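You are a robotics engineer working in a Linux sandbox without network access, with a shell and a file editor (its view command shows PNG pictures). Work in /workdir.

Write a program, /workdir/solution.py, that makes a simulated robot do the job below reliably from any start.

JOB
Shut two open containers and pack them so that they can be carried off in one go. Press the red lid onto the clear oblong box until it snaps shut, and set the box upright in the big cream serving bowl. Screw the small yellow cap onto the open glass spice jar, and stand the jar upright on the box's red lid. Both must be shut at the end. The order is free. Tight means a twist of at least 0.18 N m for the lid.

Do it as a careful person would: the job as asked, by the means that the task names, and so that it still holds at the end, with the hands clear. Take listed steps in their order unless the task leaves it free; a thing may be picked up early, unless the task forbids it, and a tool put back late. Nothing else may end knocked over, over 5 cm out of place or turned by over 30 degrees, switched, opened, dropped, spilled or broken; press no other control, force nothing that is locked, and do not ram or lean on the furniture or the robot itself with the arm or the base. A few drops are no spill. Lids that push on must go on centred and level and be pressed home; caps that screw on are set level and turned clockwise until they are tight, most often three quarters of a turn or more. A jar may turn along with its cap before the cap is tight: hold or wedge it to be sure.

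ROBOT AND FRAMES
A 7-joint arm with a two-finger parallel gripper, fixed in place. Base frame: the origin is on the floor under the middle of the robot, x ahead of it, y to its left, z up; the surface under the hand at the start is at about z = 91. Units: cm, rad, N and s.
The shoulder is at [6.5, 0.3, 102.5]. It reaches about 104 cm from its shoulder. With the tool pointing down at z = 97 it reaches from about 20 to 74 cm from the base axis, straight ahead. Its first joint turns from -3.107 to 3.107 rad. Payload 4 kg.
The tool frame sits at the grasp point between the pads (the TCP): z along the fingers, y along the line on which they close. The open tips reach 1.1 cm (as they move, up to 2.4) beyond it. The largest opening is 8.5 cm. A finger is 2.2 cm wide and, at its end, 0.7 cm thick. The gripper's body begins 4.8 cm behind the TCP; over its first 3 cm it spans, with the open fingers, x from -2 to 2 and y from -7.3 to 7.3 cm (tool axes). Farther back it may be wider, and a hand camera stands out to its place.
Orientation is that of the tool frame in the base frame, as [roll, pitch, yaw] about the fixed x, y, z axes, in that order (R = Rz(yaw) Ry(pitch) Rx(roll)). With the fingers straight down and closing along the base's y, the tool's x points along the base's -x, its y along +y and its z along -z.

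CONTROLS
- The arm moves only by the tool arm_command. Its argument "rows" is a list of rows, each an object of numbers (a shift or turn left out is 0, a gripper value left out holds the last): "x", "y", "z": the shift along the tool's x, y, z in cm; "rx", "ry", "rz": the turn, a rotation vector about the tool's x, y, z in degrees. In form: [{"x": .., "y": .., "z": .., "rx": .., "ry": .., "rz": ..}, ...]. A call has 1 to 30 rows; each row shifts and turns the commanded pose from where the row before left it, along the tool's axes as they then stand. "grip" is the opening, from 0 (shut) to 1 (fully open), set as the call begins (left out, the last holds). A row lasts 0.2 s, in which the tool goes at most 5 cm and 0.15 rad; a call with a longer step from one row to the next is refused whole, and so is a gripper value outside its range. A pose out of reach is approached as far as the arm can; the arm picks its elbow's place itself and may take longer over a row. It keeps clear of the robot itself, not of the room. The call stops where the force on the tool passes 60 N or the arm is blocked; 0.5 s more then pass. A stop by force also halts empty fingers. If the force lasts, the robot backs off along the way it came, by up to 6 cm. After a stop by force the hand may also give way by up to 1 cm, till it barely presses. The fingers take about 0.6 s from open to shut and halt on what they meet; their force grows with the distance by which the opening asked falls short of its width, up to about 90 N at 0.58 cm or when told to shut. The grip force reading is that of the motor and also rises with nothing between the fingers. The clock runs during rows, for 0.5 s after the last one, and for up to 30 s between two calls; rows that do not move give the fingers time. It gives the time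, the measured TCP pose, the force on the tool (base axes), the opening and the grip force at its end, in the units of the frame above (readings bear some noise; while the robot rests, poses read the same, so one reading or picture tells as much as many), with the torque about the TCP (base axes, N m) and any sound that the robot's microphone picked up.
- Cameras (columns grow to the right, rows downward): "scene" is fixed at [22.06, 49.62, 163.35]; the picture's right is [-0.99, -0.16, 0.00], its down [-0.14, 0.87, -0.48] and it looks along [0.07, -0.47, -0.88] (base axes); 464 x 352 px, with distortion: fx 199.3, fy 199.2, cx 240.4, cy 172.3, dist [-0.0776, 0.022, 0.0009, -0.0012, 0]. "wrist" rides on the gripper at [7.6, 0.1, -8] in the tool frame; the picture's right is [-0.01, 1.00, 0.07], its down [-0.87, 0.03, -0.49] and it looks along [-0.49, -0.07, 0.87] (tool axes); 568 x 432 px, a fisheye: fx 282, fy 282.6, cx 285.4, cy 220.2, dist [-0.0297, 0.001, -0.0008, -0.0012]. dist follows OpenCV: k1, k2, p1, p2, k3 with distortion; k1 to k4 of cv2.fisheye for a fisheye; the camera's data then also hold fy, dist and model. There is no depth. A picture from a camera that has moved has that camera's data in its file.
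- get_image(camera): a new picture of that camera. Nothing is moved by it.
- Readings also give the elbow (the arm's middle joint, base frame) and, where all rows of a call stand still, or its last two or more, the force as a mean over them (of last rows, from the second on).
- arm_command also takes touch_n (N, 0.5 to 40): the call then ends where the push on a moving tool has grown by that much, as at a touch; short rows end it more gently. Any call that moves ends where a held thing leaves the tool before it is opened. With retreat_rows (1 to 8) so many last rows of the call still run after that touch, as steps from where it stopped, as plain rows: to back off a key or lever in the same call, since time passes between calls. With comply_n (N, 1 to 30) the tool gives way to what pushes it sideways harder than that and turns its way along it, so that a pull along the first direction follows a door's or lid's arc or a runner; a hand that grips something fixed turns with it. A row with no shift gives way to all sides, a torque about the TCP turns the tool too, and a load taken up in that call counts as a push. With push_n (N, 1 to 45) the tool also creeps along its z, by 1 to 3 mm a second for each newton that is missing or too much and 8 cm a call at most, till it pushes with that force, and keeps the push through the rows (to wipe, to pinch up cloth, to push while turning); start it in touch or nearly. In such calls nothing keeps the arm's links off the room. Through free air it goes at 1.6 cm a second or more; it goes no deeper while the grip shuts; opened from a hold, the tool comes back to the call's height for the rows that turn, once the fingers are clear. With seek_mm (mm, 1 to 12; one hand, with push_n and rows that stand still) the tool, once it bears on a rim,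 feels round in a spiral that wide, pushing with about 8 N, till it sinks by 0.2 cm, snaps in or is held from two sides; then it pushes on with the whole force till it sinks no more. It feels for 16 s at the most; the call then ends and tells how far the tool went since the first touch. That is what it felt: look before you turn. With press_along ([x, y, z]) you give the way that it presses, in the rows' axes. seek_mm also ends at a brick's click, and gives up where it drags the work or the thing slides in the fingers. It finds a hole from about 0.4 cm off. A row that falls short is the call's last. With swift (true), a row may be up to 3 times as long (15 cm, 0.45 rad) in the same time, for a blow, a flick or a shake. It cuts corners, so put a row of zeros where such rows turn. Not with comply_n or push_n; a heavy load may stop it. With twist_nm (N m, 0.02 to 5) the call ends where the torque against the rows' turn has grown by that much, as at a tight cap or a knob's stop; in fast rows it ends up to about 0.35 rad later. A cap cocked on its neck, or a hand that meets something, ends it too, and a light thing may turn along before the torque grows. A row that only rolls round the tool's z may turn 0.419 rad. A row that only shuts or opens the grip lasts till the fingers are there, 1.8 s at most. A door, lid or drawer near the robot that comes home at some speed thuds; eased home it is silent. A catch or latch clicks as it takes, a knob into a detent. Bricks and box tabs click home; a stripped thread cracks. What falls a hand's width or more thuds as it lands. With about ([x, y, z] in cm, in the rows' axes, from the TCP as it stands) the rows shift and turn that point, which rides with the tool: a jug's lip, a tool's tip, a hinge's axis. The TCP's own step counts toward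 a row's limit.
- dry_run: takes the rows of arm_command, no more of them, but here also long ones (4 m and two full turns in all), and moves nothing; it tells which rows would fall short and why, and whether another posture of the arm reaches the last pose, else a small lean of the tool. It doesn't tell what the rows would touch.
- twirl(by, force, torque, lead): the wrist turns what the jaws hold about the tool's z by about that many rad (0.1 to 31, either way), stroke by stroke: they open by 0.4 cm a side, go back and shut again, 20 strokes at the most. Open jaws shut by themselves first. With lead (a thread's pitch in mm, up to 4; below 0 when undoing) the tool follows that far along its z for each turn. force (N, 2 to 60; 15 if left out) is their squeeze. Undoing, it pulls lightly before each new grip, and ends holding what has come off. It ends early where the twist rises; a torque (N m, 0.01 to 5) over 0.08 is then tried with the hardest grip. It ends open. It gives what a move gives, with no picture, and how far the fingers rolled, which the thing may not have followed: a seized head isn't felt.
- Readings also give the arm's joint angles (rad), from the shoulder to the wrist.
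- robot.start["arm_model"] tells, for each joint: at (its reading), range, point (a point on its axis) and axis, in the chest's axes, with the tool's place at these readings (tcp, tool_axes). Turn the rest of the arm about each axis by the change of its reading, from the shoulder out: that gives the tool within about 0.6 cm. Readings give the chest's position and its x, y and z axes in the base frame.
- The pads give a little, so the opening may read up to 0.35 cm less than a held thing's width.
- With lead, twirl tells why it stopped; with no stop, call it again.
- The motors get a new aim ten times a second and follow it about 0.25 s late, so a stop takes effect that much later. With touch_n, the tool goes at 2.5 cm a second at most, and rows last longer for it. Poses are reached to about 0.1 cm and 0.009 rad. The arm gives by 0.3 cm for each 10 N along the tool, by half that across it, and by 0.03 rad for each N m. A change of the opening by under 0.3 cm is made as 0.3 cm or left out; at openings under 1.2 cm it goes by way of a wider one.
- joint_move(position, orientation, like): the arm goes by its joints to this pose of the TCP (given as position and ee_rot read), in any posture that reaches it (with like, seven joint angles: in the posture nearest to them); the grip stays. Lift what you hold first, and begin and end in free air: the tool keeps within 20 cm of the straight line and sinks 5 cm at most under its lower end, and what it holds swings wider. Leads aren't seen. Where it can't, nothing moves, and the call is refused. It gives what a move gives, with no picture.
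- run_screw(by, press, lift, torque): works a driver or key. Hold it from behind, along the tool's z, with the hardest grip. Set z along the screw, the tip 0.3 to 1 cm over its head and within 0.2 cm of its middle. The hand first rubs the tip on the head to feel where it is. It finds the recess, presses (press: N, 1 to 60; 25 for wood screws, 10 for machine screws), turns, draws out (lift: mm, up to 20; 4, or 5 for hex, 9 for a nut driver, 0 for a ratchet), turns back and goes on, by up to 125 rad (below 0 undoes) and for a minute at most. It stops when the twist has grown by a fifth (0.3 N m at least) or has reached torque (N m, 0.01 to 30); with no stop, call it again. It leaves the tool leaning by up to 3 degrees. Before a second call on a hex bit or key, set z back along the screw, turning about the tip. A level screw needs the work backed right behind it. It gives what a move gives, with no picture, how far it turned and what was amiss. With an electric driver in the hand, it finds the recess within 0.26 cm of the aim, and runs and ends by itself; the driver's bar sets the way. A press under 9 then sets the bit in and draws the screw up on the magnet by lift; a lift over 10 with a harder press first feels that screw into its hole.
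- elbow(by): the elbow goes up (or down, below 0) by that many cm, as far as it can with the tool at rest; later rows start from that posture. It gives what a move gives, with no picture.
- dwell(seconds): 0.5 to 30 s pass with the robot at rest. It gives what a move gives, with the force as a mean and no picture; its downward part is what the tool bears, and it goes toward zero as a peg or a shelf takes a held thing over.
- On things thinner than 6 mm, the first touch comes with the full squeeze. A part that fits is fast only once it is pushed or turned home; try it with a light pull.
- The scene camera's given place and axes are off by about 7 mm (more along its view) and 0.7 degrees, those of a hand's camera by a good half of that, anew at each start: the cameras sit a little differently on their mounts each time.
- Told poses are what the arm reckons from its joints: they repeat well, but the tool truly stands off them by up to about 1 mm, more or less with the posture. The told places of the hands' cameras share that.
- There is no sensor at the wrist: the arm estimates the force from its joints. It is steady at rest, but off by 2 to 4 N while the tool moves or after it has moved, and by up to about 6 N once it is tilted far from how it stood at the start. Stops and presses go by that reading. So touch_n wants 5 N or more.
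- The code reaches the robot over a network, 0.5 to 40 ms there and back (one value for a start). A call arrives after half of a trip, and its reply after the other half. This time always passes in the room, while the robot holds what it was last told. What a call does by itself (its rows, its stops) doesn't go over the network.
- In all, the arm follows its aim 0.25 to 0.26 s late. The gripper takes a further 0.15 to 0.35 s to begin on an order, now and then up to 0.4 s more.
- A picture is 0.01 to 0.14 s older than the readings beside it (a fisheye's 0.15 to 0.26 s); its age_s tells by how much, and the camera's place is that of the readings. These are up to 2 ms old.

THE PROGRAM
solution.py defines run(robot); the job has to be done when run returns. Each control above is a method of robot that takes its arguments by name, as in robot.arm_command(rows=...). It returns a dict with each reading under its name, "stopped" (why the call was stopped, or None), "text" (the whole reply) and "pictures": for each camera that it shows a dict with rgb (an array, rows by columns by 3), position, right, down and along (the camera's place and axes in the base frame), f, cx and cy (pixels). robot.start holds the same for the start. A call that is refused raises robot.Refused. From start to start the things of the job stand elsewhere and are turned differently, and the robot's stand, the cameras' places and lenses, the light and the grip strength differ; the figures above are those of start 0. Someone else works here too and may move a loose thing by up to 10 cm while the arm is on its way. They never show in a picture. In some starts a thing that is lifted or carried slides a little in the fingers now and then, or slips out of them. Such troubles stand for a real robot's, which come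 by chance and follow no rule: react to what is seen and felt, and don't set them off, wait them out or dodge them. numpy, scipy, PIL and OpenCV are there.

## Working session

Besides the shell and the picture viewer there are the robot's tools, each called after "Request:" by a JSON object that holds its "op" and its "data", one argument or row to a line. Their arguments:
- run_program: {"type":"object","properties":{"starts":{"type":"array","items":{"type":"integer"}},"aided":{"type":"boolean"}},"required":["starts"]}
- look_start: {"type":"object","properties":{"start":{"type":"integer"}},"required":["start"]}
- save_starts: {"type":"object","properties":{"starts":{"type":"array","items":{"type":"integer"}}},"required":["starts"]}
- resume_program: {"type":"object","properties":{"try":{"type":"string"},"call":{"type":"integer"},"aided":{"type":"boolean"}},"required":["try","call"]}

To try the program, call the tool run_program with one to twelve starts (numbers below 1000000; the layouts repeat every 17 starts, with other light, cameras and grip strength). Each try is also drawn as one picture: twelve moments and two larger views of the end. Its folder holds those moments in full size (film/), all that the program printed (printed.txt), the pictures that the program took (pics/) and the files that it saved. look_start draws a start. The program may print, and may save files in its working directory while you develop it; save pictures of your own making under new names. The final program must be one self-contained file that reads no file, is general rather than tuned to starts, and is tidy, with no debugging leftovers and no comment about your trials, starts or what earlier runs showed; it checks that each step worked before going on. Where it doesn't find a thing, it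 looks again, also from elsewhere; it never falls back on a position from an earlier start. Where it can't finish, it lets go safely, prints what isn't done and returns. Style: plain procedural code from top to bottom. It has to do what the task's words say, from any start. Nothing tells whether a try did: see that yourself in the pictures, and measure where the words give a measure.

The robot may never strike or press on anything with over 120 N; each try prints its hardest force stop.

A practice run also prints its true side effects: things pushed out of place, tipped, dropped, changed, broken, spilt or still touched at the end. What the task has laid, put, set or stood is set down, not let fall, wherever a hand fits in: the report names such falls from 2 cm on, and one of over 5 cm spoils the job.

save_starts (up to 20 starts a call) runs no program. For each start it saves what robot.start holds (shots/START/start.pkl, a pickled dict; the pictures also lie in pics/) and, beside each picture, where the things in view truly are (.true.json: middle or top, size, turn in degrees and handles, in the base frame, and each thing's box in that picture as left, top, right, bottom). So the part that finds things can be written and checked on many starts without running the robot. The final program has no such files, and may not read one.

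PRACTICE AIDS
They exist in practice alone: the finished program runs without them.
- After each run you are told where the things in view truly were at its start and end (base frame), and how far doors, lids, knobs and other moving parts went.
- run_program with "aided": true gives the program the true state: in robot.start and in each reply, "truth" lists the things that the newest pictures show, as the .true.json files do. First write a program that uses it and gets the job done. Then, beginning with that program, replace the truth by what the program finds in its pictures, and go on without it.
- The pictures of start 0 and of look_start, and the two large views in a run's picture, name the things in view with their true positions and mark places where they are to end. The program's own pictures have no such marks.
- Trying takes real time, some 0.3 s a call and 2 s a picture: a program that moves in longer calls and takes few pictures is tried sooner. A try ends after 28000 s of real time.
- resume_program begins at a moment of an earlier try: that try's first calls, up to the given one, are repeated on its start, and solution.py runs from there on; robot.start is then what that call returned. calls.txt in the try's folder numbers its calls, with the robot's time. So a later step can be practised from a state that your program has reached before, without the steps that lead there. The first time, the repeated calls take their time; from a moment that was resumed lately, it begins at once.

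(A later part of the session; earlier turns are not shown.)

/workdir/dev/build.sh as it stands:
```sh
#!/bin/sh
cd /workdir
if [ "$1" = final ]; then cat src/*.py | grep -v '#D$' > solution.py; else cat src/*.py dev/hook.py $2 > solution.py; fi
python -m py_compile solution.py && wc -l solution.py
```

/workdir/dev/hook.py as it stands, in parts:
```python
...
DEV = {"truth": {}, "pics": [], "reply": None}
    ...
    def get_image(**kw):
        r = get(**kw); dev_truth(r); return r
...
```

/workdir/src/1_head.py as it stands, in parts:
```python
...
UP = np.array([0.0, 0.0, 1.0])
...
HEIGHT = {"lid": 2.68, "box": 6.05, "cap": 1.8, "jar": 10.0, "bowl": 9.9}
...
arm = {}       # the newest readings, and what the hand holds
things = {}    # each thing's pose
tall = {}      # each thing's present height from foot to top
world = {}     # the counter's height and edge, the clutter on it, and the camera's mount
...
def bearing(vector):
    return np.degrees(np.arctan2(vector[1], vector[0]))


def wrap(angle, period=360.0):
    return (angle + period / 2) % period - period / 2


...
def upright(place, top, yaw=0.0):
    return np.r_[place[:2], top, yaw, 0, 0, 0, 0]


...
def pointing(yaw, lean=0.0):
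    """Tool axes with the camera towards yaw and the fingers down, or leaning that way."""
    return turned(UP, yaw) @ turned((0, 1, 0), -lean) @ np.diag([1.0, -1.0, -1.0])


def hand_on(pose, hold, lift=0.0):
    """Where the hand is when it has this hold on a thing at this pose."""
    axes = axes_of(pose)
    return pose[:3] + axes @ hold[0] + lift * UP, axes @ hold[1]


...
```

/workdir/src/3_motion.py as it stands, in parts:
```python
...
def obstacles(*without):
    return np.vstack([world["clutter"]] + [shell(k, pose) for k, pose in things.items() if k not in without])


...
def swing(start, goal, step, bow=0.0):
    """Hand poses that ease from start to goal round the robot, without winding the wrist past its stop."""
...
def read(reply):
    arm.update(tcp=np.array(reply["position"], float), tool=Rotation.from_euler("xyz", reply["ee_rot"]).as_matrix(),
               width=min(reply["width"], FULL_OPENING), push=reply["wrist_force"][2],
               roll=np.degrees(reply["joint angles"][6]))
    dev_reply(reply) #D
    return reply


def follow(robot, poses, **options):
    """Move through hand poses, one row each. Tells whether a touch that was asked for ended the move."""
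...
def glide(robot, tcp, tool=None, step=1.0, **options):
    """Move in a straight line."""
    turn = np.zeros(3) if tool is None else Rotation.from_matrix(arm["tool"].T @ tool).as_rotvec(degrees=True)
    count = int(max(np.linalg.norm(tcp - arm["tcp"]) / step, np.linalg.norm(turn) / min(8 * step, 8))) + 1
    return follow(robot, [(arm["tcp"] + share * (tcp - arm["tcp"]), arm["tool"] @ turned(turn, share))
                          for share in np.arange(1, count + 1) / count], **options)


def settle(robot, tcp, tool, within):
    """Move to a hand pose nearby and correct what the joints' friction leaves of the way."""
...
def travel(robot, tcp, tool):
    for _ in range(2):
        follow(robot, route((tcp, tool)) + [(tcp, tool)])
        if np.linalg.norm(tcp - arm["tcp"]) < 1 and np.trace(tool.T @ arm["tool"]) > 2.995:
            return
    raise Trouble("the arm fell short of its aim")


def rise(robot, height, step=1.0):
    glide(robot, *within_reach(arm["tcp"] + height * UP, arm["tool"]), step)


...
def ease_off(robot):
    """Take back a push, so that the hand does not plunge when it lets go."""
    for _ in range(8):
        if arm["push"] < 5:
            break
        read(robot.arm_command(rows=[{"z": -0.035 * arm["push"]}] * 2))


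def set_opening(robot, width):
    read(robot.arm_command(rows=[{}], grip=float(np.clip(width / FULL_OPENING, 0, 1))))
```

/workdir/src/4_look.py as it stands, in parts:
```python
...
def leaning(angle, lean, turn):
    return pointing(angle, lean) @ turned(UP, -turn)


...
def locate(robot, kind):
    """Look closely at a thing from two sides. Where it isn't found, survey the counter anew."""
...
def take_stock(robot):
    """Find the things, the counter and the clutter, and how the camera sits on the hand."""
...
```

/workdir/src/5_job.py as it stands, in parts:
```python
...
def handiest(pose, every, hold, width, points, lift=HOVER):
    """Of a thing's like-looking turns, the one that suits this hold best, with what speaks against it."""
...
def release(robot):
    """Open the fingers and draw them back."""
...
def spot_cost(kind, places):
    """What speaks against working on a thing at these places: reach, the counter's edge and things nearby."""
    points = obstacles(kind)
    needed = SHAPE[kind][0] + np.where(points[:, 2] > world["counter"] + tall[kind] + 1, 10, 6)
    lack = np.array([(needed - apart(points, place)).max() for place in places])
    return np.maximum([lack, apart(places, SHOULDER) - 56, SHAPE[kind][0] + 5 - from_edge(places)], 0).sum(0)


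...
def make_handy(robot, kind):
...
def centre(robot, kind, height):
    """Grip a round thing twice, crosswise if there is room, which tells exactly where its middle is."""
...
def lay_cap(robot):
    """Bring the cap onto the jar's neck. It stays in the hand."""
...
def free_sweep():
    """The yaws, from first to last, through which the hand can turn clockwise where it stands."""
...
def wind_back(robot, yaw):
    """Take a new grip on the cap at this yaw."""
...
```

Request:
{"op": "resume_program", "data": {
  "try": "031_start3",
  "call": 202,
  "aided": true
}}

```text
start 3: the program ran to its end; ended at 444 s after 18 calls; force stops 0; side effects: cumin jar/cap is still touched; picture: runs/035_start3/film.png
truly, at the start (base frame, cm): food box middle [49.3, 12.6, 94.7], turned 85.0 degrees; serving bowl top [54.2, -21.2, 92.5], turned 88.0 degrees; cumin jar middle [70.7, 9.2, 96.7], turned 56.0 degrees; lid middle [49.5, 34.3, 93.5], turned -120.0 degrees; lid middle [49.8, -3.1, 92.6], turned -42.0 degrees; pepper mill head middle [64.7, 22.6, 106.0], turned to 0.0 degrees (shut 0.0, open 360.0); pepper mill middle [64.7, 22.6, 97.6], turned -32.0 degrees; serving bowl middle [54.2, -21.2, 96.7], turned 88.0 degrees; salt shaker middle [72.7, 17.5, 96.1], turned -38.0 degrees
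truly, at the end (base frame, cm): food box middle [54.3, -21.0, 97.2], turned -30.0 degrees; cumin jar middle [62.1, 6.9, 97.3], turned -160.0 degrees; lid middle [54.2, -21.1, 100.1], turned 150.0 degrees; lid middle [62.1, 6.9, 101.8], turned -108.0 degrees; salt shaker middle [72.7, 17.5, 96.1], turned -38.0 degrees; pepper mill middle [64.7, 22.6, 97.6], turned -32.0 degrees; serving bowl middle [54.2, -21.2, 96.7], turned 88.0 degrees; peeled avocado half middle [89.2, -5.7, 93.6]; peeled avocado half middle [86.6, -12.6, 93.6]; citrus press lever middle [95.5, 5.3, 104.7], turned to -0.0 degrees (shut 143.0, open 0.0); peeled avocado half middle [90.7, -9.3, 95.7]; potato masher middle [68.0, 44.8, 94.7], turned 119.0 degrees; avocado chunk middle [91.1, -13.6, 94.4]; peeled avocado half middle [95.6, -5.0, 93.6]; slotted strainer middle [98.6, 12.9, 96.9], turned -110.0 degrees; clear food tub middle [93.3, -11.5, 95.3], turned -83.0 degrees
truly, parts that move: pepper mill head turns from 0 (shut) to 360 (open) degrees: 0 at the start, 0 to 0 on the way, 0 at the end; citrus press lever turns from 143 (shut) to 0 (open) degrees: -0 at the start, -0 to -0 on the way, -0 at the end
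RES start F [  0.45   0.28 -10.2 ] M [-0.06  0.11 -0.03] jar [0. 0. 0.] 0 tcp [0. 0. 0.] lean [-0.  0.]
RES push F [  1.51   1.94 -30.31] M [-0.55  0.27 -0.02] jar [-0.02 -0.1   0.  ] 0 tcp [-0.02 -0.04  0.01] lean [-0.  0.]
RES drag 1 F [  0.06  -2.14 -29.66] M [-0.06  0.13 -0.07] jar [-0.01  0.41 -0.  ] 1 tcp [-0.04  0.52 -0.02] lean [-0.4  -1.09]
RES drag 1 F [  0.04  -1.88 -29.17] M [-0.14  0.07  0.01] jar [-0.02  1.24 -0.  ] 1 tcp [-0.05  1.37 -0.02] lean [-0.34 -1.03]
RES drag -1 F [  0.52   2.24 -31.02] M [-0.43  0.25  0.06] jar [-0.11  0.85 -0.  ] 0 tcp [-0.1   0.89  0.02] lean [-0.11 -0.23]
RES drag -1 F [  0.26   2.09 -30.21] M [-0.44  0.33  0.02] jar [-0.1   0.02  0.  ] 0 tcp [-0.14  0.01  0.  ] lean [-0.17 -0.23]
RES drag -1 F [  0.45   2.36 -30.52] M [-0.46  0.2  -0.03] jar [-0.06 -0.7   0.  ] 0 tcp [-0.11 -0.68  0.02] lean [-0.11 -0.23]
RES drag -1 F [  0.71   3.02 -29.92] M [-0.28  0.33 -0.02] jar [-0.15 -1.51  0.  ] 0 tcp [-0.16 -1.53  0.01] lean [-0.11 -0.23]
RES drag 1 F [ -0.08  -1.4  -29.98] M [-0.03  0.13 -0.03] jar [-0.06 -1.12  0.  ] 1 tcp [-0.07 -1.03 -0.01] lean [-0.23 -1.15]
RES drag 1 F [  0.85  -1.81 -29.47] M [-0.09  0.2  -0.01] jar [ 0.03 -0.31  0.  ] 1 tcp [-0.01 -0.22  0.01] lean [-0.23 -1.15]
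RES drag 1 F [ -0.05  -2.14 -30.46] M [-0.18  0.27  0.07] jar [-0.01  0.41 -0.  ] 1 tcp [-0.04  0.58 -0.01] lean [-0.23 -1.15]
RES drag -1 F [ -1.23   1.55 -30.4 ] M [-0.52  0.48  0.03] jar [-0.1   0.02  0.  ] 0 tcp [-0.11  0.08  0.03] lean [-0.23 -0.34]
RES air 1 F [-0.75 -0.13 -0.1 ] M [-0.13  0.15 -0.09] jar [ 0.01  0.92 -0.6 ] 0 tcp [-0.02  0.9  -0.61] lean [-0.11 -0.  ]
RES air -1 F [-0.2   0.46  0.  ] M [ 0.14  0.14 -0.04] jar [ 0.02  0.1  -0.6 ] 0 tcp [-0.05  0.11 -0.57] lean [-0.11  0.06]
RES air 1 F [ 0.27 -0.17  0.3 ] M [-0.04  0.04  0.03] jar [-0.01  0.82 -0.7 ] 0 tcp [-0.03  0.88 -0.67] lean [-0.11 -0.  ]
RES air -1 F [ 0.35 -0.7   0.6 ] M [-0.02  0.13  0.09] jar [ 0.12  0.07 -0.6 ] 0 tcp [ 0.05  0.11 -0.64] lean [-0.11  0.06]

end t 444.0 pictures 0 cpu 0
```

```bash
cd /workdir && cat > dev/x7.py <<'EOF'

def dev_run(robot):
    arm.update(held=None); tall.update(HEIGHT)
    world.update(counter=91.0, mount=np.zeros(6), clutter=np.zeros((0, 3)))
    read(robot.start)
    robot.get_image(camera="wrist")
    T = DEV["truth"]
    rel = lambda: int(wrap(T["cap"]["yaw"] - T["jar"]["yaw"]))
    z = arm["tcp"][2]
    for step, push in ((3, 45), (8, 45), (23, 45), (23, 20), (23, 0), (8, 0)):
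        lo, hi, out = 0.03, 1.2, []
        for _ in range(6):
            twist = float(np.sqrt(lo * hi))
            ease_off(robot); set_opening(robot, 6)
            tcp = np.r_[T["cap"]["centre"][:2], z]
            follow(robot, swing((tcp, arm["tool"]), (tcp, pointing(50)), 2)); settle(robot, tcp, pointing(50), 0.07)
            opts = dict(push_n=push) if push else {}
            if push:
                set_opening(robot, 0)
                read(robot.arm_command(rows=[{}] * 6, **opts))
            m0 = DEV["reply"]["moment"][2]
            r = read(robot.arm_command(rows=[{"rz": float(step)}] * (4 if step > 10 else 8), twist_nm=twist, **opts))
            if r["stopped"]: lo = twist
            else: hi = twist
            out.append("%.2f%s" % (twist, "+" + r["stopped"][15:16] if r["stopped"] else "-(%.2f)" % (r["moment"][2] - m0)))
        print("RES", step, push, "%.2f..%.2f" % (lo, hi), *out, rel(), T["jar"]["tilt"], file=DEV["out"])
EOF
dev/build.sh dev dev/x7.py
```

```text
1302 solution.py
```

Request:
{"op": "resume_program", "data": {
  "try": "031_start3",
  "call": 202,
  "aided": true
}}

```text
start 3: the program ran to its end; ended at 763 s after 223 calls; force stops 0; side effects: the hand isn't clear of cumin jar; picture: runs/036_start3/film.png
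truly, at the start (base frame, cm): food box middle [49.3, 12.6, 94.7], turned 85.0 degrees; serving bowl top [54.2, -21.2, 92.5], turned 88.0 degrees; cumin jar middle [70.7, 9.2, 96.7], turned 56.0 degrees; lid middle [49.5, 34.3, 93.5], turned -120.0 degrees; lid middle [49.8, -3.1, 92.6], turned -42.0 degrees; pepper mill head middle [64.7, 22.6, 106.0], turned to 0.0 degrees (shut 0.0, open 360.0); pepper mill middle [64.7, 22.6, 97.6], turned -32.0 degrees; serving bowl middle [54.2, -21.2, 96.7], turned 88.0 degrees; salt shaker middle [72.7, 17.5, 96.1], turned -38.0 degrees
truly, at the end (base frame, cm): food box middle [54.3, -21.0, 97.2], turned -30.0 degrees; cumin jar middle [66.6, 6.2, 96.7], turned -49.0 degrees; lid middle [54.2, -21.1, 100.1], turned 150.0 degrees; lid middle [66.6, 6.2, 101.1], turned 3.0 degrees; salt shaker middle [72.7, 17.5, 96.1], turned -38.0 degrees; pepper mill head middle [64.7, 22.6, 106.0], turned to 0.0 degrees (shut 0.0, open 360.0); pepper mill middle [64.7, 22.6, 97.6], turned -32.0 degrees; peeled avocado half middle [89.2, -5.7, 93.6]; citrus press lever middle [95.5, 5.3, 104.7], turned to -0.0 degrees (shut 143.0, open 0.0); peeled avocado half middle [86.6, -12.6, 93.6]; peeled avocado half middle [90.7, -9.3, 95.7]; serving bowl middle [54.2, -21.2, 96.7], turned 88.0 degrees; avocado chunk middle [91.1, -13.6, 94.4]; tomato piece middle [95.6, -8.0, 96.0]; clear food tub middle [93.3, -11.5, 95.3], turned -83.0 degrees; white tub lid middle [93.4, -11.6, 92.2], turned -83.0 degrees
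truly, parts that move: pepper mill head turns from 0 (shut) to 360 (open) degrees: 0 at the start, 0 to 0 on the way, 0 at the end; citrus press lever turns from 143 (shut) to 0 (open) degrees: -0 at the start, -0 to -0 on the way, -0 at the end
RES 3 45 0.18..0.19 0.19-(0.03) 0.08+2 0.12+3 0.15+2 0.17+3 0.18+7 52 0
RES 8 45 0.24..0.25 0.19+3 0.48-(0.05) 0.30-(0.03) 0.24+4 0.27-(0.06) 0.25-(0.18) 52 0
RES 23 45 0.23..0.24 0.19+4 0.48-(0.21) 0.30-(0.15) 0.24-(0.16) 0.21+2 0.23+1 52 0
RES 23 20 0.14..0.15 0.19-(0.10) 0.08+2 0.12+2 0.15-(0.00) 0.13+1 0.14+1 52 1
RES 23 0 0.08..0.08 0.19-(0.07) 0.08+2 0.12-(-0.02) 0.10-(0.02) 0.08-(-0.03) 0.08-(-0.05) 52 0
RES 8 0 0.08..0.09 0.19-(0.00) 0.08+2 0.12-(-0.02) 0.10-(-0.06) 0.08+4 0.09-(-0.01) 52 0

end t 762.8 pictures 0 cpu 1
```

```bash
cd /workdir && cat > dev/x7.py <<'EOF'

def dev_run(robot):
    arm.update(held=None); tall.update(HEIGHT)
    world.update(counter=91.0, mount=np.zeros(6), clutter=np.zeros((0, 3)))
    read(robot.start)
    robot.get_image(camera="wrist")
    T = DEV["truth"]
    rel = lambda: int(wrap(T["cap"]["yaw"] - T["jar"]["yaw"]))
    z = arm["tcp"][2]
    ease_off(robot); set_opening(robot, 6)
    tcp = np.r_[T["cap"]["centre"][:2], z]
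    follow(robot, swing((tcp, arm["tool"]), (tcp, pointing(0)), 2)); settle(robot, tcp, pointing(0), 0.07)
    set_opening(robot, 0)
    for lean, start, step, push in ((10, 30, 8, 45), (10, 120, 8, 45), (5, 30, 8, 45), (10, 30, 8, 20)):
        lo, hi, out = 0.1, 0.8, []
        for _ in range(5):
            twist = float(np.sqrt(lo * hi))
            ease_off(robot); glide(robot, tcp + 0.8 * UP)
            glide(robot, tcp + 0.8 * UP, leaning(0, lean, start))
            glide(robot, tcp + 0.35 * UP)
            along = lambda: (-UP @ arm["tool"]).tolist()
            read(robot.arm_command(rows=[{}] * 8, push_n=push, press_along=along()))
            m0 = np.array(DEV["reply"]["moment"]) @ arm["tool"][:, 2]
            r = read(robot.arm_command(rows=[{"rz": float(step)}] * 8, twist_nm=twist))
            if r["stopped"]: lo = twist
            else: hi = twist
            out.append("%.2f%s" % (twist, "+" + r["stopped"][15:26] if r["stopped"] else "-(%.2f)%s" % (m0 - np.array(r["moment"]) @ arm["tool"][:, 2], np.round(r["wrist_force"]))))
        print("RES", lean, start, push, "%.2f..%.2f" % (lo, hi), *out, rel(), T["jar"]["tilt"], file=DEV["out"])
    lo, hi, out = 2, 30, []
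    for _ in range(6):
        touch = float(np.sqrt(lo * hi))
        ease_off(robot); glide(robot, tcp + 0.8 * UP); glide(robot, tcp + 0.8 * UP, pointing(0)); glide(robot, tcp + 0.2 * UP)
        read(robot.arm_command(rows=[{}] * 8, push_n=30))
        r = read(robot.arm_command(rows=[{"y": 0.5}] * 5, touch_n=touch))
        if r["stopped"]: lo = touch
        else: hi = touch
    print("RES drag 30N", lo, hi, file=DEV["out"])
EOF
dev/build.sh dev dev/x7.py
```

```text
1313 solution.py
```

Request:
{"op": "resume_program", "data": {
  "try": "031_start3",
  "call": 202,
  "aided": true
}}

```text
start 3: the program ran to its end; ended at 640 s after 156 calls; force stops 0; side effects: cumin jar/cap is still touched; picture: runs/037_start3/film.png
truly, at the start (base frame, cm): food box middle [49.3, 12.6, 94.7], turned 85.0 degrees; serving bowl top [54.2, -21.2, 92.5], turned 88.0 degrees; cumin jar middle [70.7, 9.2, 96.7], turned 56.0 degrees; lid middle [49.5, 34.3, 93.5], turned -120.0 degrees; lid middle [49.8, -3.1, 92.6], turned -42.0 degrees; pepper mill head middle [64.7, 22.6, 106.0], turned to 0.0 degrees (shut 0.0, open 360.0); pepper mill middle [64.7, 22.6, 97.6], turned -32.0 degrees; serving bowl middle [54.2, -21.2, 96.7], turned 88.0 degrees; salt shaker middle [72.7, 17.5, 96.1], turned -38.0 degrees
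truly, at the end (base frame, cm): food box middle [54.3, -21.0, 97.2], turned -30.0 degrees; cumin jar middle [62.4, 6.2, 96.7], turned -159.0 degrees; lid middle [54.2, -21.1, 100.1], turned 150.0 degrees; lid middle [62.4, 6.2, 101.2], turned -107.0 degrees; pepper mill head middle [64.7, 22.6, 106.0], turned to 0.0 degrees (shut 0.0, open 360.0); salt shaker middle [72.7, 17.5, 96.1], turned -38.0 degrees; pepper mill middle [64.7, 22.6, 97.6], turned -32.0 degrees; serving bowl middle [54.2, -21.2, 96.7], turned 88.0 degrees; peeled avocado half middle [89.2, -5.7, 93.6]; peeled avocado half middle [86.6, -12.6, 93.6]; peeled avocado half middle [90.7, -9.3, 95.7]; citrus press lever middle [95.5, 5.3, 104.7], turned to -0.0 degrees (shut 143.0, open 0.0); avocado chunk middle [91.1, -13.6, 94.4]; clear food tub middle [93.3, -11.5, 95.3], turned -83.0 degrees; tomato piece middle [95.6, -8.0, 96.0]; potato masher middle [68.0, 44.8, 94.7], turned 119.0 degrees
truly, parts that move: pepper mill head turns from 0 (shut) to 360 (open) degrees: 0 at the start, 0 to 0 on the way, 0 at the end; citrus press lever turns from 143 (shut) to 0 (open) degrees: -0 at the start, -0 to -0 on the way, -0 at the end
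13+3: the torq 0.15+2: the torq 0.16+3: the torq 53 13
RES 5 30 45 0.22..0.23 0.28-(0.06)[ 1. -0. 41.] 0.17+2: the torq 0.22+3: the torq 0.25-(0.03)[ 1. -1. 41.] 0.23-(0.03)[-0.  0. 43.] 52 7
RES 10 30 20 0.13..0.14 0.28-(-0.03)[ 1. -0. 17.] 0.17-(0.13)[ 1. -1. 19.] 0.13+3: the torq 0.15-(0.06)[ 1. -0. 19.] 0.14-(-0.00)[ 2.  0. 18.] 53 11
RES drag 30N 2.471224069355182 2.5780334688348674
   MOVED jar [62.2, 7.0, 96.7] -159.0 -> [62.4, 4.7, 96.7] -159.0 0 t 604.6 tcp [ 62.29   4.68 102.77]
   MOVED cap [62.2, 7.0, 101.1] -107.0 -> [62.3, 4.7, 101.2] -107.0 0 t 604.6 tcp [ 62.29   4.68 102.77]
   MOVED jar [62.1, 4.5, 96.7] -159.0 -> [62.1, 7.0, 97.5] -159.0 1 t 606.7 tcp [ 62.11   7.04 103.53]
   MOVED cap [62.1, 4.5, 101.2] -107.0 -> [62.1, 7.0, 101.9] -107.0 1 t 606.7 tcp [ 62.11   7.04 103.53]
   MOVED jar [62.2, 7.0, 96.7] -159.0 -> [62.4, 4.6, 96.7] -159.0 0 t 611.9 tcp [ 62.31   4.65 102.77]
   MOVED cap [62.2, 7.0, 101.1] -107.0 -> [62.3, 4.6, 101.1] -107.0 0 t 611.9 tcp [ 62.31   4.65 102.77]
   MOVED jar [62.1, 4.5, 96.7] -159.0 -> [62.1, 7.1, 97.3] -158.0 1 t 613.9 tcp [ 62.11   7.11 103.4 ]
   MOVED cap [62.1, 4.5, 101.2] -107.0 -> [62.1, 7.1, 101.8] -107.0 1 t 613.9 tcp [ 62.11   7.11 103.4 ]
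   MOVED jar [62.3, 6.9, 96.7] -159.0 -> [62.3, 4.6, 96.7] -159.0 0 t 619.1 tcp [ 62.29   4.63 102.76]
   MOVED cap [62.3, 6.9, 101.1] -107.0 -> [62.3, 4.6, 101.1] -107.0 0 t 619.1 tcp [ 62.29   4.63 102.76]
   MOVED jar [62.1, 4.3, 96.7] -159.0 -> [62.1, 7.0, 97.3] -159.0 1 t 621.2 tcp [ 62.11   7.14 103.37]
   MOVED cap [62.1, 4.4, 101.2] -107.0 -> [62.1, 7.1, 101.8] -107.0 1 t 621.2 tcp [ 62.11   7.14 103.37]
   MOVED jar [62.3, 7.0, 96.7] -159.0 -> [62.4, 5.2, 96.7] -159.0 0 t 626.5 tcp [ 62.36   5.2  102.76]
   MOVED cap [62.3, 7.0, 101.1] -107.0 -> [62.4, 5.2, 101.2] -107.0 0 t 626.5 tcp [ 62.36   5.2  102.76]
   MOVED jar [62.4, 5.2, 96.7] -159.0 -> [62.1, 7.0, 97.5] -159.0 0 t 627.4 tcp [ 62.05   6.98 103.57]
   MOVED cap [62.4, 5.2, 101.2] -107.0 -> [62.1, 7.0, 102.0] -107.0 0 t 627.4 tcp [ 62.05   6.98 103.57]
   MOVED jar [62.4, 7.0, 96.7] -159.0 -> [62.4, 4.7, 96.7] -159.0 0 t 632.6 tcp [ 62.35   4.71 102.76]
   MOVED cap [62.3, 7.0, 101.1] -107.0 -> [62.4, 4.7, 101.1] -107.0 0 t 632.6 tcp [ 62.35   4.71 102.76]
   MOVED jar [62.1, 4.6, 96.7] -159.0 -> [62.0, 6.9, 97.4] -159.0 1 t 634.7 tcp [ 62.11   6.96 103.44]
   MOVED cap [62.2, 4.6, 101.2] -107.0 -> [62.1, 6.9, 101.8] -107.0 1 t 634.7 tcp [ 62.11   6.96 103.44]
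end t 639.5 pictures 0 cpu 1
```

```bash
cd /workdir && grep RES runs/037_start3/printed.txt | cut -c1-260
```

```text
RES 10 30 45 0.25..0.27 0.28-(0.00)[ 1.  0. 42.] 0.17+2: the torq 0.22+8: the torq 0.25+3: the torq 0.27-(0.11)[ 1.  0. 40.] 53 14
RES 10 120 45 0.16..0.17 0.28-(0.25)[ 1. -1. 40.] 0.17-(0.16)[ 0. -0. 40.] 0.13+3: the torq 0.15+2: the torq 0.16+3: the torq 53 13
RES 5 30 45 0.22..0.23 0.28-(0.06)[ 1. -0. 41.] 0.17+2: the torq 0.22+3: the torq 0.25-(0.03)[ 1. -1. 41.] 0.23-(0.03)[-0.  0. 43.] 52 7
RES 10 30 20 0.13..0.14 0.28-(-0.03)[ 1. -0. 17.] 0.17-(0.13)[ 1. -1. 19.] 0.13+3: the torq 0.15-(0.06)[ 1. -0. 19.] 0.14-(-0.00)[ 2.  0. 18.] 53 11
RES drag 30N 2.471224069355182 2.5780334688348674
```

```bash
cd /workdir && cat > dev/x7.py <<'EOF'

def dev_run(robot):
    arm.update(held="cap"); tall.update(HEIGHT)
    world.update(counter=91.0, mount=np.zeros(6), clutter=np.zeros((0, 3)))
    read(robot.start)
    robot.get_image(camera="wrist")
    T = DEV["truth"]
    for push, step, n in ((30, 0.2, 8), (30, 0.5, 5), (30, 1.2, 3), (15, 0.5, 5), (45, 0.5, 5)):
        read(robot.arm_command(rows=[{}] * 8, push_n=push))
        for d in (1, -1):
            r = read(robot.arm_command(rows=[{"y": step * d}] * n + [{}] * 2))
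            if step == 0.2 and d == 1: print(r["text"], [k for k in r], file=DEV["out"])
            mean = [v for k, v in r.items() if "mean" in k]
            print("RES", push, step * d, "mean", [np.array(m) @ arm["tool"] for m in mean], "end", np.array(r["wrist_force"]) @ arm["tool"], T["jar"]["tilt"], file=DEV["out"])
    DEV["log"].truncate(0)
EOF
dev/build.sh dev dev/x7.py
```

```text
1291 solution.py
```

Request:
{"op": "resume_program", "data": {
  "try": "031_start3",
  "call": 202,
  "aided": true
}}

```text
start 3: the program ran to its end; ended at 452 s after 16 calls; force stops 0; side effects: cumin jar/cap is still touched; picture: runs/038_start3/film.png
truly, at the start (base frame, cm): food box middle [49.3, 12.6, 94.7], turned 85.0 degrees; serving bowl top [54.2, -21.2, 92.5], turned 88.0 degrees; cumin jar middle [70.7, 9.2, 96.7], turned 56.0 degrees; lid middle [49.5, 34.3, 93.5], turned -120.0 degrees; lid middle [49.8, -3.1, 92.6], turned -42.0 degrees; pepper mill head middle [64.7, 22.6, 106.0], turned to 0.0 degrees (shut 0.0, open 360.0); pepper mill middle [64.7, 22.6, 97.6], turned -32.0 degrees; serving bowl middle [54.2, -21.2, 96.7], turned 88.0 degrees; salt shaker middle [72.7, 17.5, 96.1], turned -38.0 degrees
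truly, at the end (base frame, cm): food box middle [54.3, -21.0, 97.2], turned -30.0 degrees; cumin jar middle [62.2, 7.1, 96.7], turned -159.0 degrees; lid middle [54.2, -21.1, 100.1], turned 150.0 degrees; lid middle [62.2, 7.1, 101.1], turned -107.0 degrees; salt shaker middle [72.7, 17.5, 96.1], turned -38.0 degrees; pepper mill middle [64.7, 22.6, 97.6], turned -32.0 degrees; serving bowl middle [54.2, -21.2, 96.7], turned 88.0 degrees; peeled avocado half middle [89.2, -5.7, 93.6]; peeled avocado half middle [86.6, -12.6, 93.6]; citrus press lever middle [95.5, 5.3, 104.7], turned to -0.0 degrees (shut 143.0, open 0.0); peeled avocado half middle [90.7, -9.3, 95.7]; potato masher middle [68.0, 44.8, 94.7], turned 119.0 degrees; avocado chunk middle [91.1, -13.6, 94.4]; peeled avocado half middle [95.6, -5.0, 93.6]; slotted strainer middle [98.6, 12.9, 96.9], turned -110.0 degrees; clear food tub middle [93.3, -11.5, 95.3], turned -83.0 degrees
truly, parts that move: pepper mill head turns from 0 (shut) to 360 (open) degrees: 0 at the start, 0 to 0 on the way, 0 at the end; citrus press lever turns from 143 (shut) to 0 (open) degrees: -0 at the start, -0 to -0 on the way, -0 at the end
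t: 425.9
position: [60.9, 7.28, 102.81]
ee_rot: [-3.119, 0.01, -1.805]
wrist_force: [2.1, -0.4, 30.1]
mean force: [2.07, -0.28, 30.45]
moment: [-0.09, 0.27, 0.01]
width: 3.89
grasp_force: 92.4
joint angles: [0.298, 0.597, 0.333, 1.107, -0.192, 1.442, -1.805]
elbow: [29.01, 6.5, 137.1]
joints allow a turn about the tool's z of: [1.396, -5.411]
chest position: [-0.06, 0.01, 102.49]
chest axes: [[1.0, 0.0, 0.0005], [0.0, 1.0, 0.0001], [-0.0005, -0.0001, 1.0]] ['stopped', 'text', 't', 'position', 'ee_rot', 'wrist_force', 'mean force', 'moment', 'width', 'grasp_force', 'joint angles', 'elbow', "joints allow a turn about the tool's z of", 'chest position', 'chest axes', 'truth', 'pictures']
RES 30 0.2 mean [array([ -0.51,  -2.77, -30.39])] end [ -0.4   -2.81 -30.04] 1
RES 30 -0.2 mean [array([ -0.56,   2.08, -31.19])] end [ -0.58   2.17 -31.21] 0
RES 30 0.5 mean [array([ -0.02,  -2.74, -29.1 ])] end [  0.07  -2.68 -29.05] 1
RES 30 -0.5 mean [array([  0.86,   1.35, -29.37])] end [  0.89   1.42 -29.32] 0
RES 30 1.2 mean [array([ -0.01,  -2.52, -31.88])] end [  0.07  -2.59 -31.86] 1
RES 30 -1.2 mean [array([  0.01,   2.66, -31.92])] end [ -0.14   2.78 -32.12] 0
RES 15 0.5 mean [array([  0.35,  -1.11, -13.62])] end [  0.35  -1.15 -13.59] 0
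RES 15 -0.5 mean [array([  0.97,   0.49, -13.57])] end [  1.11   0.69 -13.61] 0
RES 45 0.5 mean [array([ -0.44,  -5.3 , -46.1 ])] end [ -0.38  -5.43 -46.14] 2
RES 45 -0.5 mean [array([ -1.62,   3.18, -45.42])] end [ -1.66   3.18 -45.41] 0

end t 451.7 pictures 0 cpu 0
```

```bash
cd /workdir
cat > dev/x5.py <<'EOF'

def drag(robot, name, push=40):
    T = DEV["truth"]; F = []; moved = 0
    read(robot.arm_command(rows=[{}] * 8, push_n=push))
    for d, n in ((1, 3), (-1, 5), (1, 5), (-1, 3)):
        s0 = np.array(T[name]["centre"]) if name in T else 0
        r = read(robot.arm_command(rows=[{"y": 0.5 * d}] * n + [{}] * 2))
        F.append(np.array(r["mean force"]) @ arm["tool"])
        if name in T: moved = max(moved, np.linalg.norm(np.array(T[name]["centre"]) - s0))
    F = np.array(F)
    print("RES", arm["held"], "on", name, "mu %.2f" % ((F[1, 1] - F[2, 1]) / -(F[1, 2] + F[2, 2])), F[:, 1], "N %.0f" % F[1:3, 2].mean(), "support moved %.1f" % moved, "tilt", T[arm["held"]]["tilt"], file=DEV["out"])
    ease_off(robot)

def dev_run(robot):
    arm.update(held=None); tall.update(HEIGHT)
    world.update(counter=91.0, mount=np.zeros(6), clutter=np.zeros((0, 3)))
    read(robot.start)
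    take_stock(robot)
    locate(robot, "cap")
    centre(robot, "cap", 2.55); set_opening(robot, 0); drag(robot, "counter", 30); release(robot)
    if spot_cost("jar", things["jar"][None, :3])[0] > 2: make_handy(robot, "jar")
    centre(robot, "jar", 6.8)
    set_opening(robot, 0)
    drag(robot, "counter", 30)
    for kind, floor in (("lid", 2.31), ("box", 0.3), ("bowl", 0.8)):
        t = DEV["truth"][kind]
        goal = upright(np.array(t["centre"]), world["counter"] + 10 + floor, t["yaw"] + 90 - bearing(arm["hold"][1][:, 0]))
        goal = handiest(goal, 180, arm["hold"], 4.3, obstacles("jar", kind))[1]
        rise(robot, 1, 0.4)
        travel(robot, *hand_on(goal, arm["hold"], 11 if kind == "bowl" else 7))
        glide(robot, hand_on(goal, arm["hold"], 0.5)[0])
        drag(robot, kind, 30)
    DEV["log"].truncate(0)
EOF
dev/build.sh dev dev/x5.py
```

```text
1309 solution.py
```

Request:
{"op": "run_program", "data": {
  "starts": [2,3,4],
  "aided": true
}}

```text
start 2: the program ran to its end; ended at 248 s after 127 calls; force stops 0; side effects: cumin jar is still touched; picture: runs/039_start2/film.png
truly, at the start (base frame, cm): food box middle [53.2, 7.3, 94.3], turned -89.0 degrees; serving bowl top [53.5, -27.3, 92.1], turned -95.0 degrees; cumin jar middle [66.1, -6.3, 96.3], turned -65.0 degrees; lid middle [48.4, 34.8, 93.1], turned -120.0 degrees; serving bowl middle [53.5, -27.3, 96.3], turned -95.0 degrees; lid middle [42.2, -2.1, 92.2], turned -57.0 degrees
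truly, at the end (base frame, cm): food box middle [53.2, 7.2, 94.3], turned -89.0 degrees; serving bowl top [53.6, -27.8, 92.1], turned -95.0 degrees; cumin jar middle [53.5, -27.4, 97.1], turned -101.0 degrees; lid middle [48.5, 34.8, 93.1], turned -121.0 degrees; serving bowl middle [53.6, -27.8, 96.3], turned -95.0 degrees; lid middle [42.1, -2.5, 92.2], turned -56.0 degrees; peeled avocado half middle [84.9, -16.7, 93.2]; sponge middle [80.9, -46.8, 92.9]; avocado chunk middle [89.4, -17.8, 93.9]; peeled avocado half middle [90.5, -22.4, 93.2]; peeled avocado half middle [89.1, -13.4, 95.3]; peeled avocado half middle [87.6, -9.8, 93.2]; clear food tub middle [91.6, -15.6, 94.9], turned -84.0 degrees; white tub lid middle [91.7, -15.7, 91.8], turned -84.0 degrees; flat avocado slice middle [94.2, -19.6, 95.1]; salt shaker middle [67.3, 11.7, 95.7], turned -84.0 degrees
truly, parts that move: pepper mill head turns from 0 (shut) to 360 (open) degrees: 0 at the start, 0 to 0 on the way, 0 at the end; citrus press lever turns from 143 (shut) to 0 (open) degrees: -0 at the start, -0 to -0 on the way, -0 at the end
RES cap on counter mu 0.34 [-6.9  12.14 -5.9  11.48] N -27 support moved 0.0 tilt 1
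RES jar on counter mu 0.26 [-6.01 10.31 -4.71 12.49] N -28 support moved 0.0 tilt 1
RES jar on lid mu 0.29 [-4.49  7.49 -7.81  6.32] N -27 support moved 1.8 tilt 0
RES jar on box mu 0.45 [-5.38 13.83 -9.26 10.14] N -26 support moved 0.1 tilt 0
RES jar on bowl mu 0.20 [-3.17  9.09 -1.69  7.2 ] N -27 support moved 0.9 tilt 1

end t 247.8 pictures 21 cpu 11

start 3: the program ran to its end; ended at 242 s after 126 calls; force stops 0; side effects: cumin jar is still touched; picture: runs/039_start3/film.png
truly, at the start (base frame, cm): food box middle [49.3, 12.6, 94.7], turned 85.0 degrees; serving bowl top [54.2, -21.2, 92.5], turned 88.0 degrees; cumin jar middle [70.7, 9.2, 96.7], turned 56.0 degrees; lid middle [49.5, 34.3, 93.5], turned -120.0 degrees; lid middle [49.8, -3.1, 92.6], turned -42.0 degrees; pepper mill head middle [64.7, 22.6, 106.0], turned to 0.0 degrees (shut 0.0, open 360.0); pepper mill middle [64.7, 22.6, 97.6], turned -32.0 degrees; serving bowl middle [54.2, -21.2, 96.7], turned 88.0 degrees; salt shaker middle [72.7, 17.5, 96.1], turned -38.0 degrees
truly, at the end (base frame, cm): food box middle [49.3, 12.6, 94.7], turned 85.0 degrees; serving bowl top [54.5, -22.1, 92.5], turned 90.0 degrees; cumin jar middle [54.5, -22.0, 97.6], turned -35.0 degrees; lid middle [49.6, 34.4, 93.5], turned -120.0 degrees; serving bowl middle [54.5, -22.1, 96.7], turned 90.0 degrees; lid middle [49.9, -3.0, 92.6], turned -42.0 degrees; peeled avocado half middle [86.6, -12.6, 93.6]; sponge middle [84.0, -37.6, 93.3]; avocado chunk middle [91.1, -13.6, 94.4]; peeled avocado half middle [92.2, -18.3, 93.6]; peeled avocado half middle [90.7, -9.3, 95.7]; peeled avocado half middle [89.2, -5.7, 93.6]; tomato piece middle [92.9, -15.7, 96.1]; tomato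 piece middle [93.5, -14.5, 96.7]; clear food tub middle [93.3, -11.5, 95.3], turned -83.0 degrees; white tub lid middle [93.4, -11.6, 92.2], turned -83.0 degrees
truly, parts that move: pepper mill head turns from 0 (shut) to 360 (open) degrees: 0 at the start, 0 to 0 on the way, 0 at the end; kitchen scale tare button slides from 0 (shut) to 2 (open) mm: -0 at the start, -0 to -0 on the way, -0 at the end; citrus press lever turns from 143 (shut) to 0 (open) degrees: -0 at the start, -0 to -0 on the way, -0 at the end
RES cap on counter mu 0.15 [-6.24  4.59 -4.01  3.29] N -28 support moved 0.0 tilt 0
RES jar on counter mu 0.08 [-2.76  2.4  -2.22  1.33] N -29 support moved 0.0 tilt 0
RES jar on lid mu 0.13 [-6.16  0.72 -6.44  2.85] N -27 support moved 0.1 tilt 0
RES jar on box mu 0.17 [-4.95  4.2  -4.71  3.4 ] N -26 support moved 0.0 tilt 0
RES jar on bowl mu 0.13 [-0.42  4.5  -2.53  4.38] N -28 support moved 0.0 tilt 0

end t 241.6 pictures 21 cpu 11

start 4: the program ran to its end; ended at 247 s after 127 calls; force stops 0; side effects: cumin jar is still touched; picture: runs/039_start4/film.png
truly, at the start (base frame, cm): food box middle [60.2, -2.5, 93.8], turned 91.0 degrees; serving bowl top [47.6, -40.4, 91.6], turned 175.0 degrees; cumin jar middle [70.2, -5.9, 95.8], turned 1.0 degrees; lid middle [42.7, 30.0, 92.6], turned -102.0 degrees; pepper mill head middle [66.2, 19.4, 105.1], turned to 0.0 degrees (shut 0.0, open 360.0); pepper mill middle [66.2, 19.4, 96.7], turned -122.0 degrees
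truly, at the end (base frame, cm): food box middle [60.2, -2.5, 93.8], turned 91.0 degrees; serving bowl top [47.6, -40.4, 91.6], turned 175.0 degrees; cumin jar middle [47.6, -40.4, 96.6], turned -110.0 degrees; lid middle [42.7, 30.0, 92.6], turned -102.0 degrees; serving bowl middle [47.6, -40.4, 95.8], turned 175.0 degrees; lid middle [50.9, -14.1, 91.7], turned -103.0 degrees; sponge middle [75.2, -48.3, 92.4]; peeled avocado half middle [84.7, -25.0, 92.7]; peeled avocado half middle [90.0, -31.0, 92.7]; avocado chunk middle [89.1, -26.3, 93.4]; tomato piece middle [90.8, -28.5, 95.2]
truly, parts that move: pepper mill head turns from 0 (shut) to 360 (open) degrees: 0 at the start, 0 to 0 on the way, 0 at the end; citrus press lever turns from 143 (shut) to 0 (open) degrees: -0 at the start, -0 to -0 on the way, -0 at the end
RES cap on counter mu 0.41 [-12.08  10.22  -9.46  13.8 ] N -24 support moved 0.0 tilt 1
RES jar on counter mu 0.14 [-1.49  5.61 -2.36  4.78] N -28 support moved 0.0 tilt 0
RES jar on lid mu 0.22 [-3.79  6.04 -4.23  4.74] N -23 support moved 0.0 tilt 0
RES jar on box mu 0.19 [-4.73  6.56 -2.45  5.06] N -24 support moved 0.0 tilt 0
RES jar on bowl mu 0.10 [-2.89  1.4  -3.87  0.6 ] N -27 support moved 0.0 tilt 0

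end t 246.9 pictures 21 cpu 11
```

```bash
cd /workdir
cat > dev/x8.py <<'EOF'

def dev_run(robot):
    arm.update(held=None); tall.update(HEIGHT)
    world.update(counter=91.0, mount=np.zeros(6), clutter=np.zeros((0, 3)))
    read(robot.start)
    take_stock(robot)
    T = DEV["truth"]
    rel = lambda: int(wrap(T["cap"]["yaw"] - T["jar"]["yaw"]))
    if spot_cost("jar", things["jar"][None, :3])[0] > 2: make_handy(robot, "jar")
    locate(robot, "cap")
    lay_cap(robot)
    yaws = free_sweep()
    for _ in range(int(np.ceil(400 / (yaws[0] - yaws[-1])))):
        wind_back(robot, yaws[0])
        read(robot.arm_command(rows=[{"rz": 10.0}] * (len(yaws) - 1), push_n=20))
    ease_off(robot)
    rise(robot, 7.5, 1)
    place = np.array(T["box"]["centre"])
    follow(robot, swing((arm["tcp"], arm["tool"]), (np.r_[place[:2], arm["tcp"][2]], pointing(30)), 2))
    glide(robot, arm["tcp"] - 6.8 * UP)
    print("RES in box at t", DEV["reply"]["t"], rel(), file=DEV["out"])
    def turn(push, step, n):
        ease_off(robot)
        read(robot.arm_command(rows=[{}] * 8, push_n=min(push, 45)))
        for _ in range(3 * (push > 45)):
            read(robot.arm_command(rows=[{"z": 0.01 * (push - arm["push"])}] * 2))
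        return read(robot.arm_command(rows=[{"rz": step}] * n))
    for tight in (15, 30, 45, 55):
        r = turn(tight, 6.0, 8); base = rel()
        out = [np.round(r["wrist_force"]), r["moment"], r.get("heard"), r["stopped"], T["jar"]["tilt"]]
        ease_off(robot); set_opening(robot, 6); read(robot.dwell(seconds=2)); set_opening(robot, 0)
        for push in (3, 6, 10, 15, 20, 25, 30, 35, 40, 45):
            r = turn(push, -4.0, 5)
            out.append("%d:%d" % (push, rel()))
            if abs(rel() - base) > 5: break
        print("RES", tight, base, *out, file=DEV["out"])
    DEV["log"].truncate(0)
EOF
dev/build.sh dev dev/x8.py
```

```text
1313 solution.py
```

Request:
{"op": "run_program", "data": {
  "starts": [2],
  "aided": true
}}

```text
start 2: the program ran to its end; ended at 289 s after 143 calls; force stops 0; side effects: cumin jar/cap is still touched; picture: runs/040_start2/film.png
truly, at the start (base frame, cm): food box middle [53.2, 7.3, 94.3], turned -89.0 degrees; serving bowl top [53.5, -27.3, 92.1], turned -95.0 degrees; cumin jar middle [66.1, -6.3, 96.3], turned -65.0 degrees; lid middle [48.4, 34.8, 93.1], turned -120.0 degrees; serving bowl middle [53.5, -27.3, 96.3], turned -95.0 degrees; lid middle [42.2, -2.1, 92.2], turned -57.0 degrees
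truly, at the end (base frame, cm): food box middle [53.3, 7.3, 94.3], turned -90.0 degrees; serving bowl top [53.5, -27.3, 92.1], turned -95.0 degrees; cumin jar middle [53.2, 7.4, 96.7], turned 83.0 degrees; lid middle [48.4, 34.8, 93.1], turned -120.0 degrees; lid middle [53.2, 7.4, 101.1], turned -162.0 degrees; pepper mill head middle [61.0, 18.7, 105.6], turned to 0.0 degrees (shut 0.0, open 360.0); pepper mill middle [61.0, 18.7, 97.2], turned -133.0 degrees; salt shaker middle [67.3, 11.7, 95.7], turned -84.0 degrees; serving bowl middle [53.5, -27.3, 96.3], turned -95.0 degrees; potato masher middle [67.3, 43.7, 94.2], turned 111.0 degrees; peeled avocado half middle [87.6, -9.8, 93.2]; peeled avocado half middle [84.9, -16.7, 93.2]; citrus press lever middle [93.9, 1.2, 104.3], turned to -0.0 degrees (shut 143.0, open 0.0); peeled avocado half middle [89.1, -13.4, 95.3]; slotted strainer middle [97.0, 8.8, 96.5], turned -111.0 degrees; fork middle [77.8, 40.2, 92.3], turned 94.0 degrees
truly, parts that move: pepper mill head turns from 0 (shut) to 360 (open) degrees: 0 at the start, 0 to 0 on the way, 0 at the end; citrus press lever turns from 143 (shut) to 0 (open) degrees: -0 at the start, -0 to -0 on the way, -0 at the end
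RES in box at t 229.5 97
RES 15 96 [-0. -1. 14.] [0.86, 0.01, -0.05] None None 0 3:111
RES 30 96 [-6. -3. 29.] [0.52, -0.1, 0.15] None None 0 3:108
RES 45 96 [-6. -3. 44.] [0.3, 0.14, 0.25] None None 0 3:113
RES 55 96 [-3. -6. 49.] [0.07, 0.82, 0.15] None None 0 3:115

end t 288.8 pictures 22 cpu 13
```

```bash
cd /workdir && grep -n " 229\.5" runs/040_start2/calls.txt
cat > dev/x7.py <<'EOF'

def dev_run(robot):
    arm.update(held="cap"); tall.update(HEIGHT)
    world.update(counter=91.0, mount=np.zeros(6), clutter=np.zeros((0, 3)))
    read(robot.start)
    robot.get_image(camera="wrist")
    T = DEV["truth"]
    rel = lambda: int(wrap(T["cap"]["yaw"] - T["jar"]["yaw"]))
    home = arm["tcp"].copy()
    def st(r): return "%.2f/%.0f,%.0f,%.0f" % (-np.array(r["moment"]) @ arm["tool"][:, 2], *r["wrist_force"])
    for lean, push, dy in ((0, 0, 0), (0, 45, 0), (0, 20, 0), (8, 45, 0), (8, 45, 0.3), (4, 45, 0)):
        ease_off(robot); glide(robot, np.r_[arm["tcp"][:2], home[2]]); glide(robot, home - (0, 6 * dy, 0), leaning(0, lean, 15 if dy else 45))
        if push: read(robot.arm_command(rows=[{}] * 10, push_n=push, press_along=(-UP @ arm["tool"]).tolist()))
        out, y0 = [st(DEV["reply"]), "|"], T["jar"]["yaw"]
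        for _ in range(6):
            step = np.array([0, dy, 0]) @ arm["tool"]
            out.append(st(read(robot.arm_command(rows=[dict(x=step[0], y=step[1], z=step[2], rz=2.5 if dy else 7.5)] * 2))))
        print("RES", lean, push, dy, *out, "jar turned", wrap(T["jar"]["yaw"] - y0), "rel", rel(), "tilt", T["jar"]["tilt"], T["box"]["centre"][:2], file=DEV["out"])
    DEV["log"].truncate(0)
EOF
dev/build.sh dev dev/x7.py
```

```text
108:108 229.5 s arm_command
1295 solution.py
```

Request:
{"op": "resume_program", "data": {
  "try": "040_start2",
  "call": 108,
  "aided": true
}}

```text
start 2: the program ran to its end; ended at 297 s after 58 calls; force stops 0; side effects: cumin jar/cap is still touched; picture: runs/041_start2/film.png
truly, at the start (base frame, cm): food box middle [53.2, 7.3, 94.3], turned -89.0 degrees; serving bowl top [53.5, -27.3, 92.1], turned -95.0 degrees; cumin jar middle [66.1, -6.3, 96.3], turned -65.0 degrees; lid middle [48.4, 34.8, 93.1], turned -120.0 degrees; serving bowl middle [53.5, -27.3, 96.3], turned -95.0 degrees; lid middle [42.2, -2.1, 92.2], turned -57.0 degrees
truly, at the end (base frame, cm): food box middle [53.5, 7.4, 94.3], turned -90.0 degrees; cumin jar middle [53.8, 7.2, 96.7], turned 141.0 degrees; lid middle [48.4, 34.8, 93.1], turned -120.0 degrees; lid middle [53.7, 7.1, 101.1], turned -123.0 degrees; pepper mill head middle [61.0, 18.7, 105.6], turned to 0.0 degrees (shut 0.0, open 360.0); pepper mill middle [61.0, 18.7, 97.2], turned -133.0 degrees; salt shaker middle [67.3, 11.7, 95.7], turned -84.0 degrees; serving bowl middle [53.5, -27.3, 96.3], turned -95.0 degrees; potato masher middle [67.3, 43.7, 94.2], turned 111.0 degrees; peeled avocado half middle [87.6, -9.8, 93.2]; peeled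 avocado half middle [84.9, -16.7, 93.2]; citrus press lever middle [93.9, 1.2, 104.3], turned to -0.0 degrees (shut 143.0, open 0.0); peeled avocado half middle [89.1, -13.4, 95.3]; slotted strainer middle [97.0, 8.8, 96.5], turned -111.0 degrees; fork middle [77.8, 40.2, 92.3], turned 94.0 degrees; avocado chunk middle [89.4, -17.8, 93.9]
truly, parts that move: pepper mill head turns from 0 (shut) to 360 (open) degrees: 0 at the start, 0 to 0 on the way, 0 at the end; citrus press lever turns from 143 (shut) to 0 (open) degrees: -0 at the start, -0 to -0 on the way, -0 at the end
RES 0 0 0 0.00/-2,-2,-2 | -0.01/-3,-2,-3 -0.13/0,-3,-5 -0.09/-1,-3,-1 -0.08/-2,0,-2 -0.10/-1,-3,-3 -0.01/-2,-4,-5 jar turned -90.0 rel 96 tilt 1 [53.2, 7.3]
RES 0 45 0 0.17/-8,-4,44 | 0.05/-10,-9,44 0.10/-13,-6,43 0.13/-7,-2,43 0.11/-5,-2,43 0.15/-6,-4,43 0.21/-6,-6,41 jar turned -90.0 rel 96 tilt 0 [53.3, 7.3]
RES 0 20 0 -0.03/-4,-4,21 | -0.06/-6,-4,18 -0.16/-6,-1,18 -0.07/-3,-1,19 0.08/-1,-5,21 0.04/-2,-1,19 -0.05/0,-4,17 jar turned -90.0 rel 96 tilt 0 [53.3, 7.3]
RES 8 45 0 -0.25/-8,-5,43 | 0.03/-6,-6,42 -0.08/-7,-8,40 0.01/-6,-10,41 0.07/-9,-12,42 0.06/-7,-14,40 0.17/-5,-13,40 jar turned -90.0 rel 96 tilt 7 [53.4, 7.3]
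RES 8 45 0.3 -0.25/-5,-3,43 | 0.11/-5,-12,43 0.18/-6,-14,42 0.19/-5,-19,42 0.25/-6,-17,43 0.24/-3,-21,42 0.13/-1,-18,42 jar turned -30.0 rel 96 tilt 5 [53.4, 7.3]
RES 4 45 0 -0.09/-5,-7,43 | 0.12/-7,-7,44 0.03/-10,-7,45 -0.01/-11,-7,42 0.02/-11,-4,39 0.17/-3,-3,41 0.22/-1,-7,40 jar turned -90.0 rel 96 tilt 2 [53.5, 7.4]

end t 297.0 pictures 0 cpu 1
```

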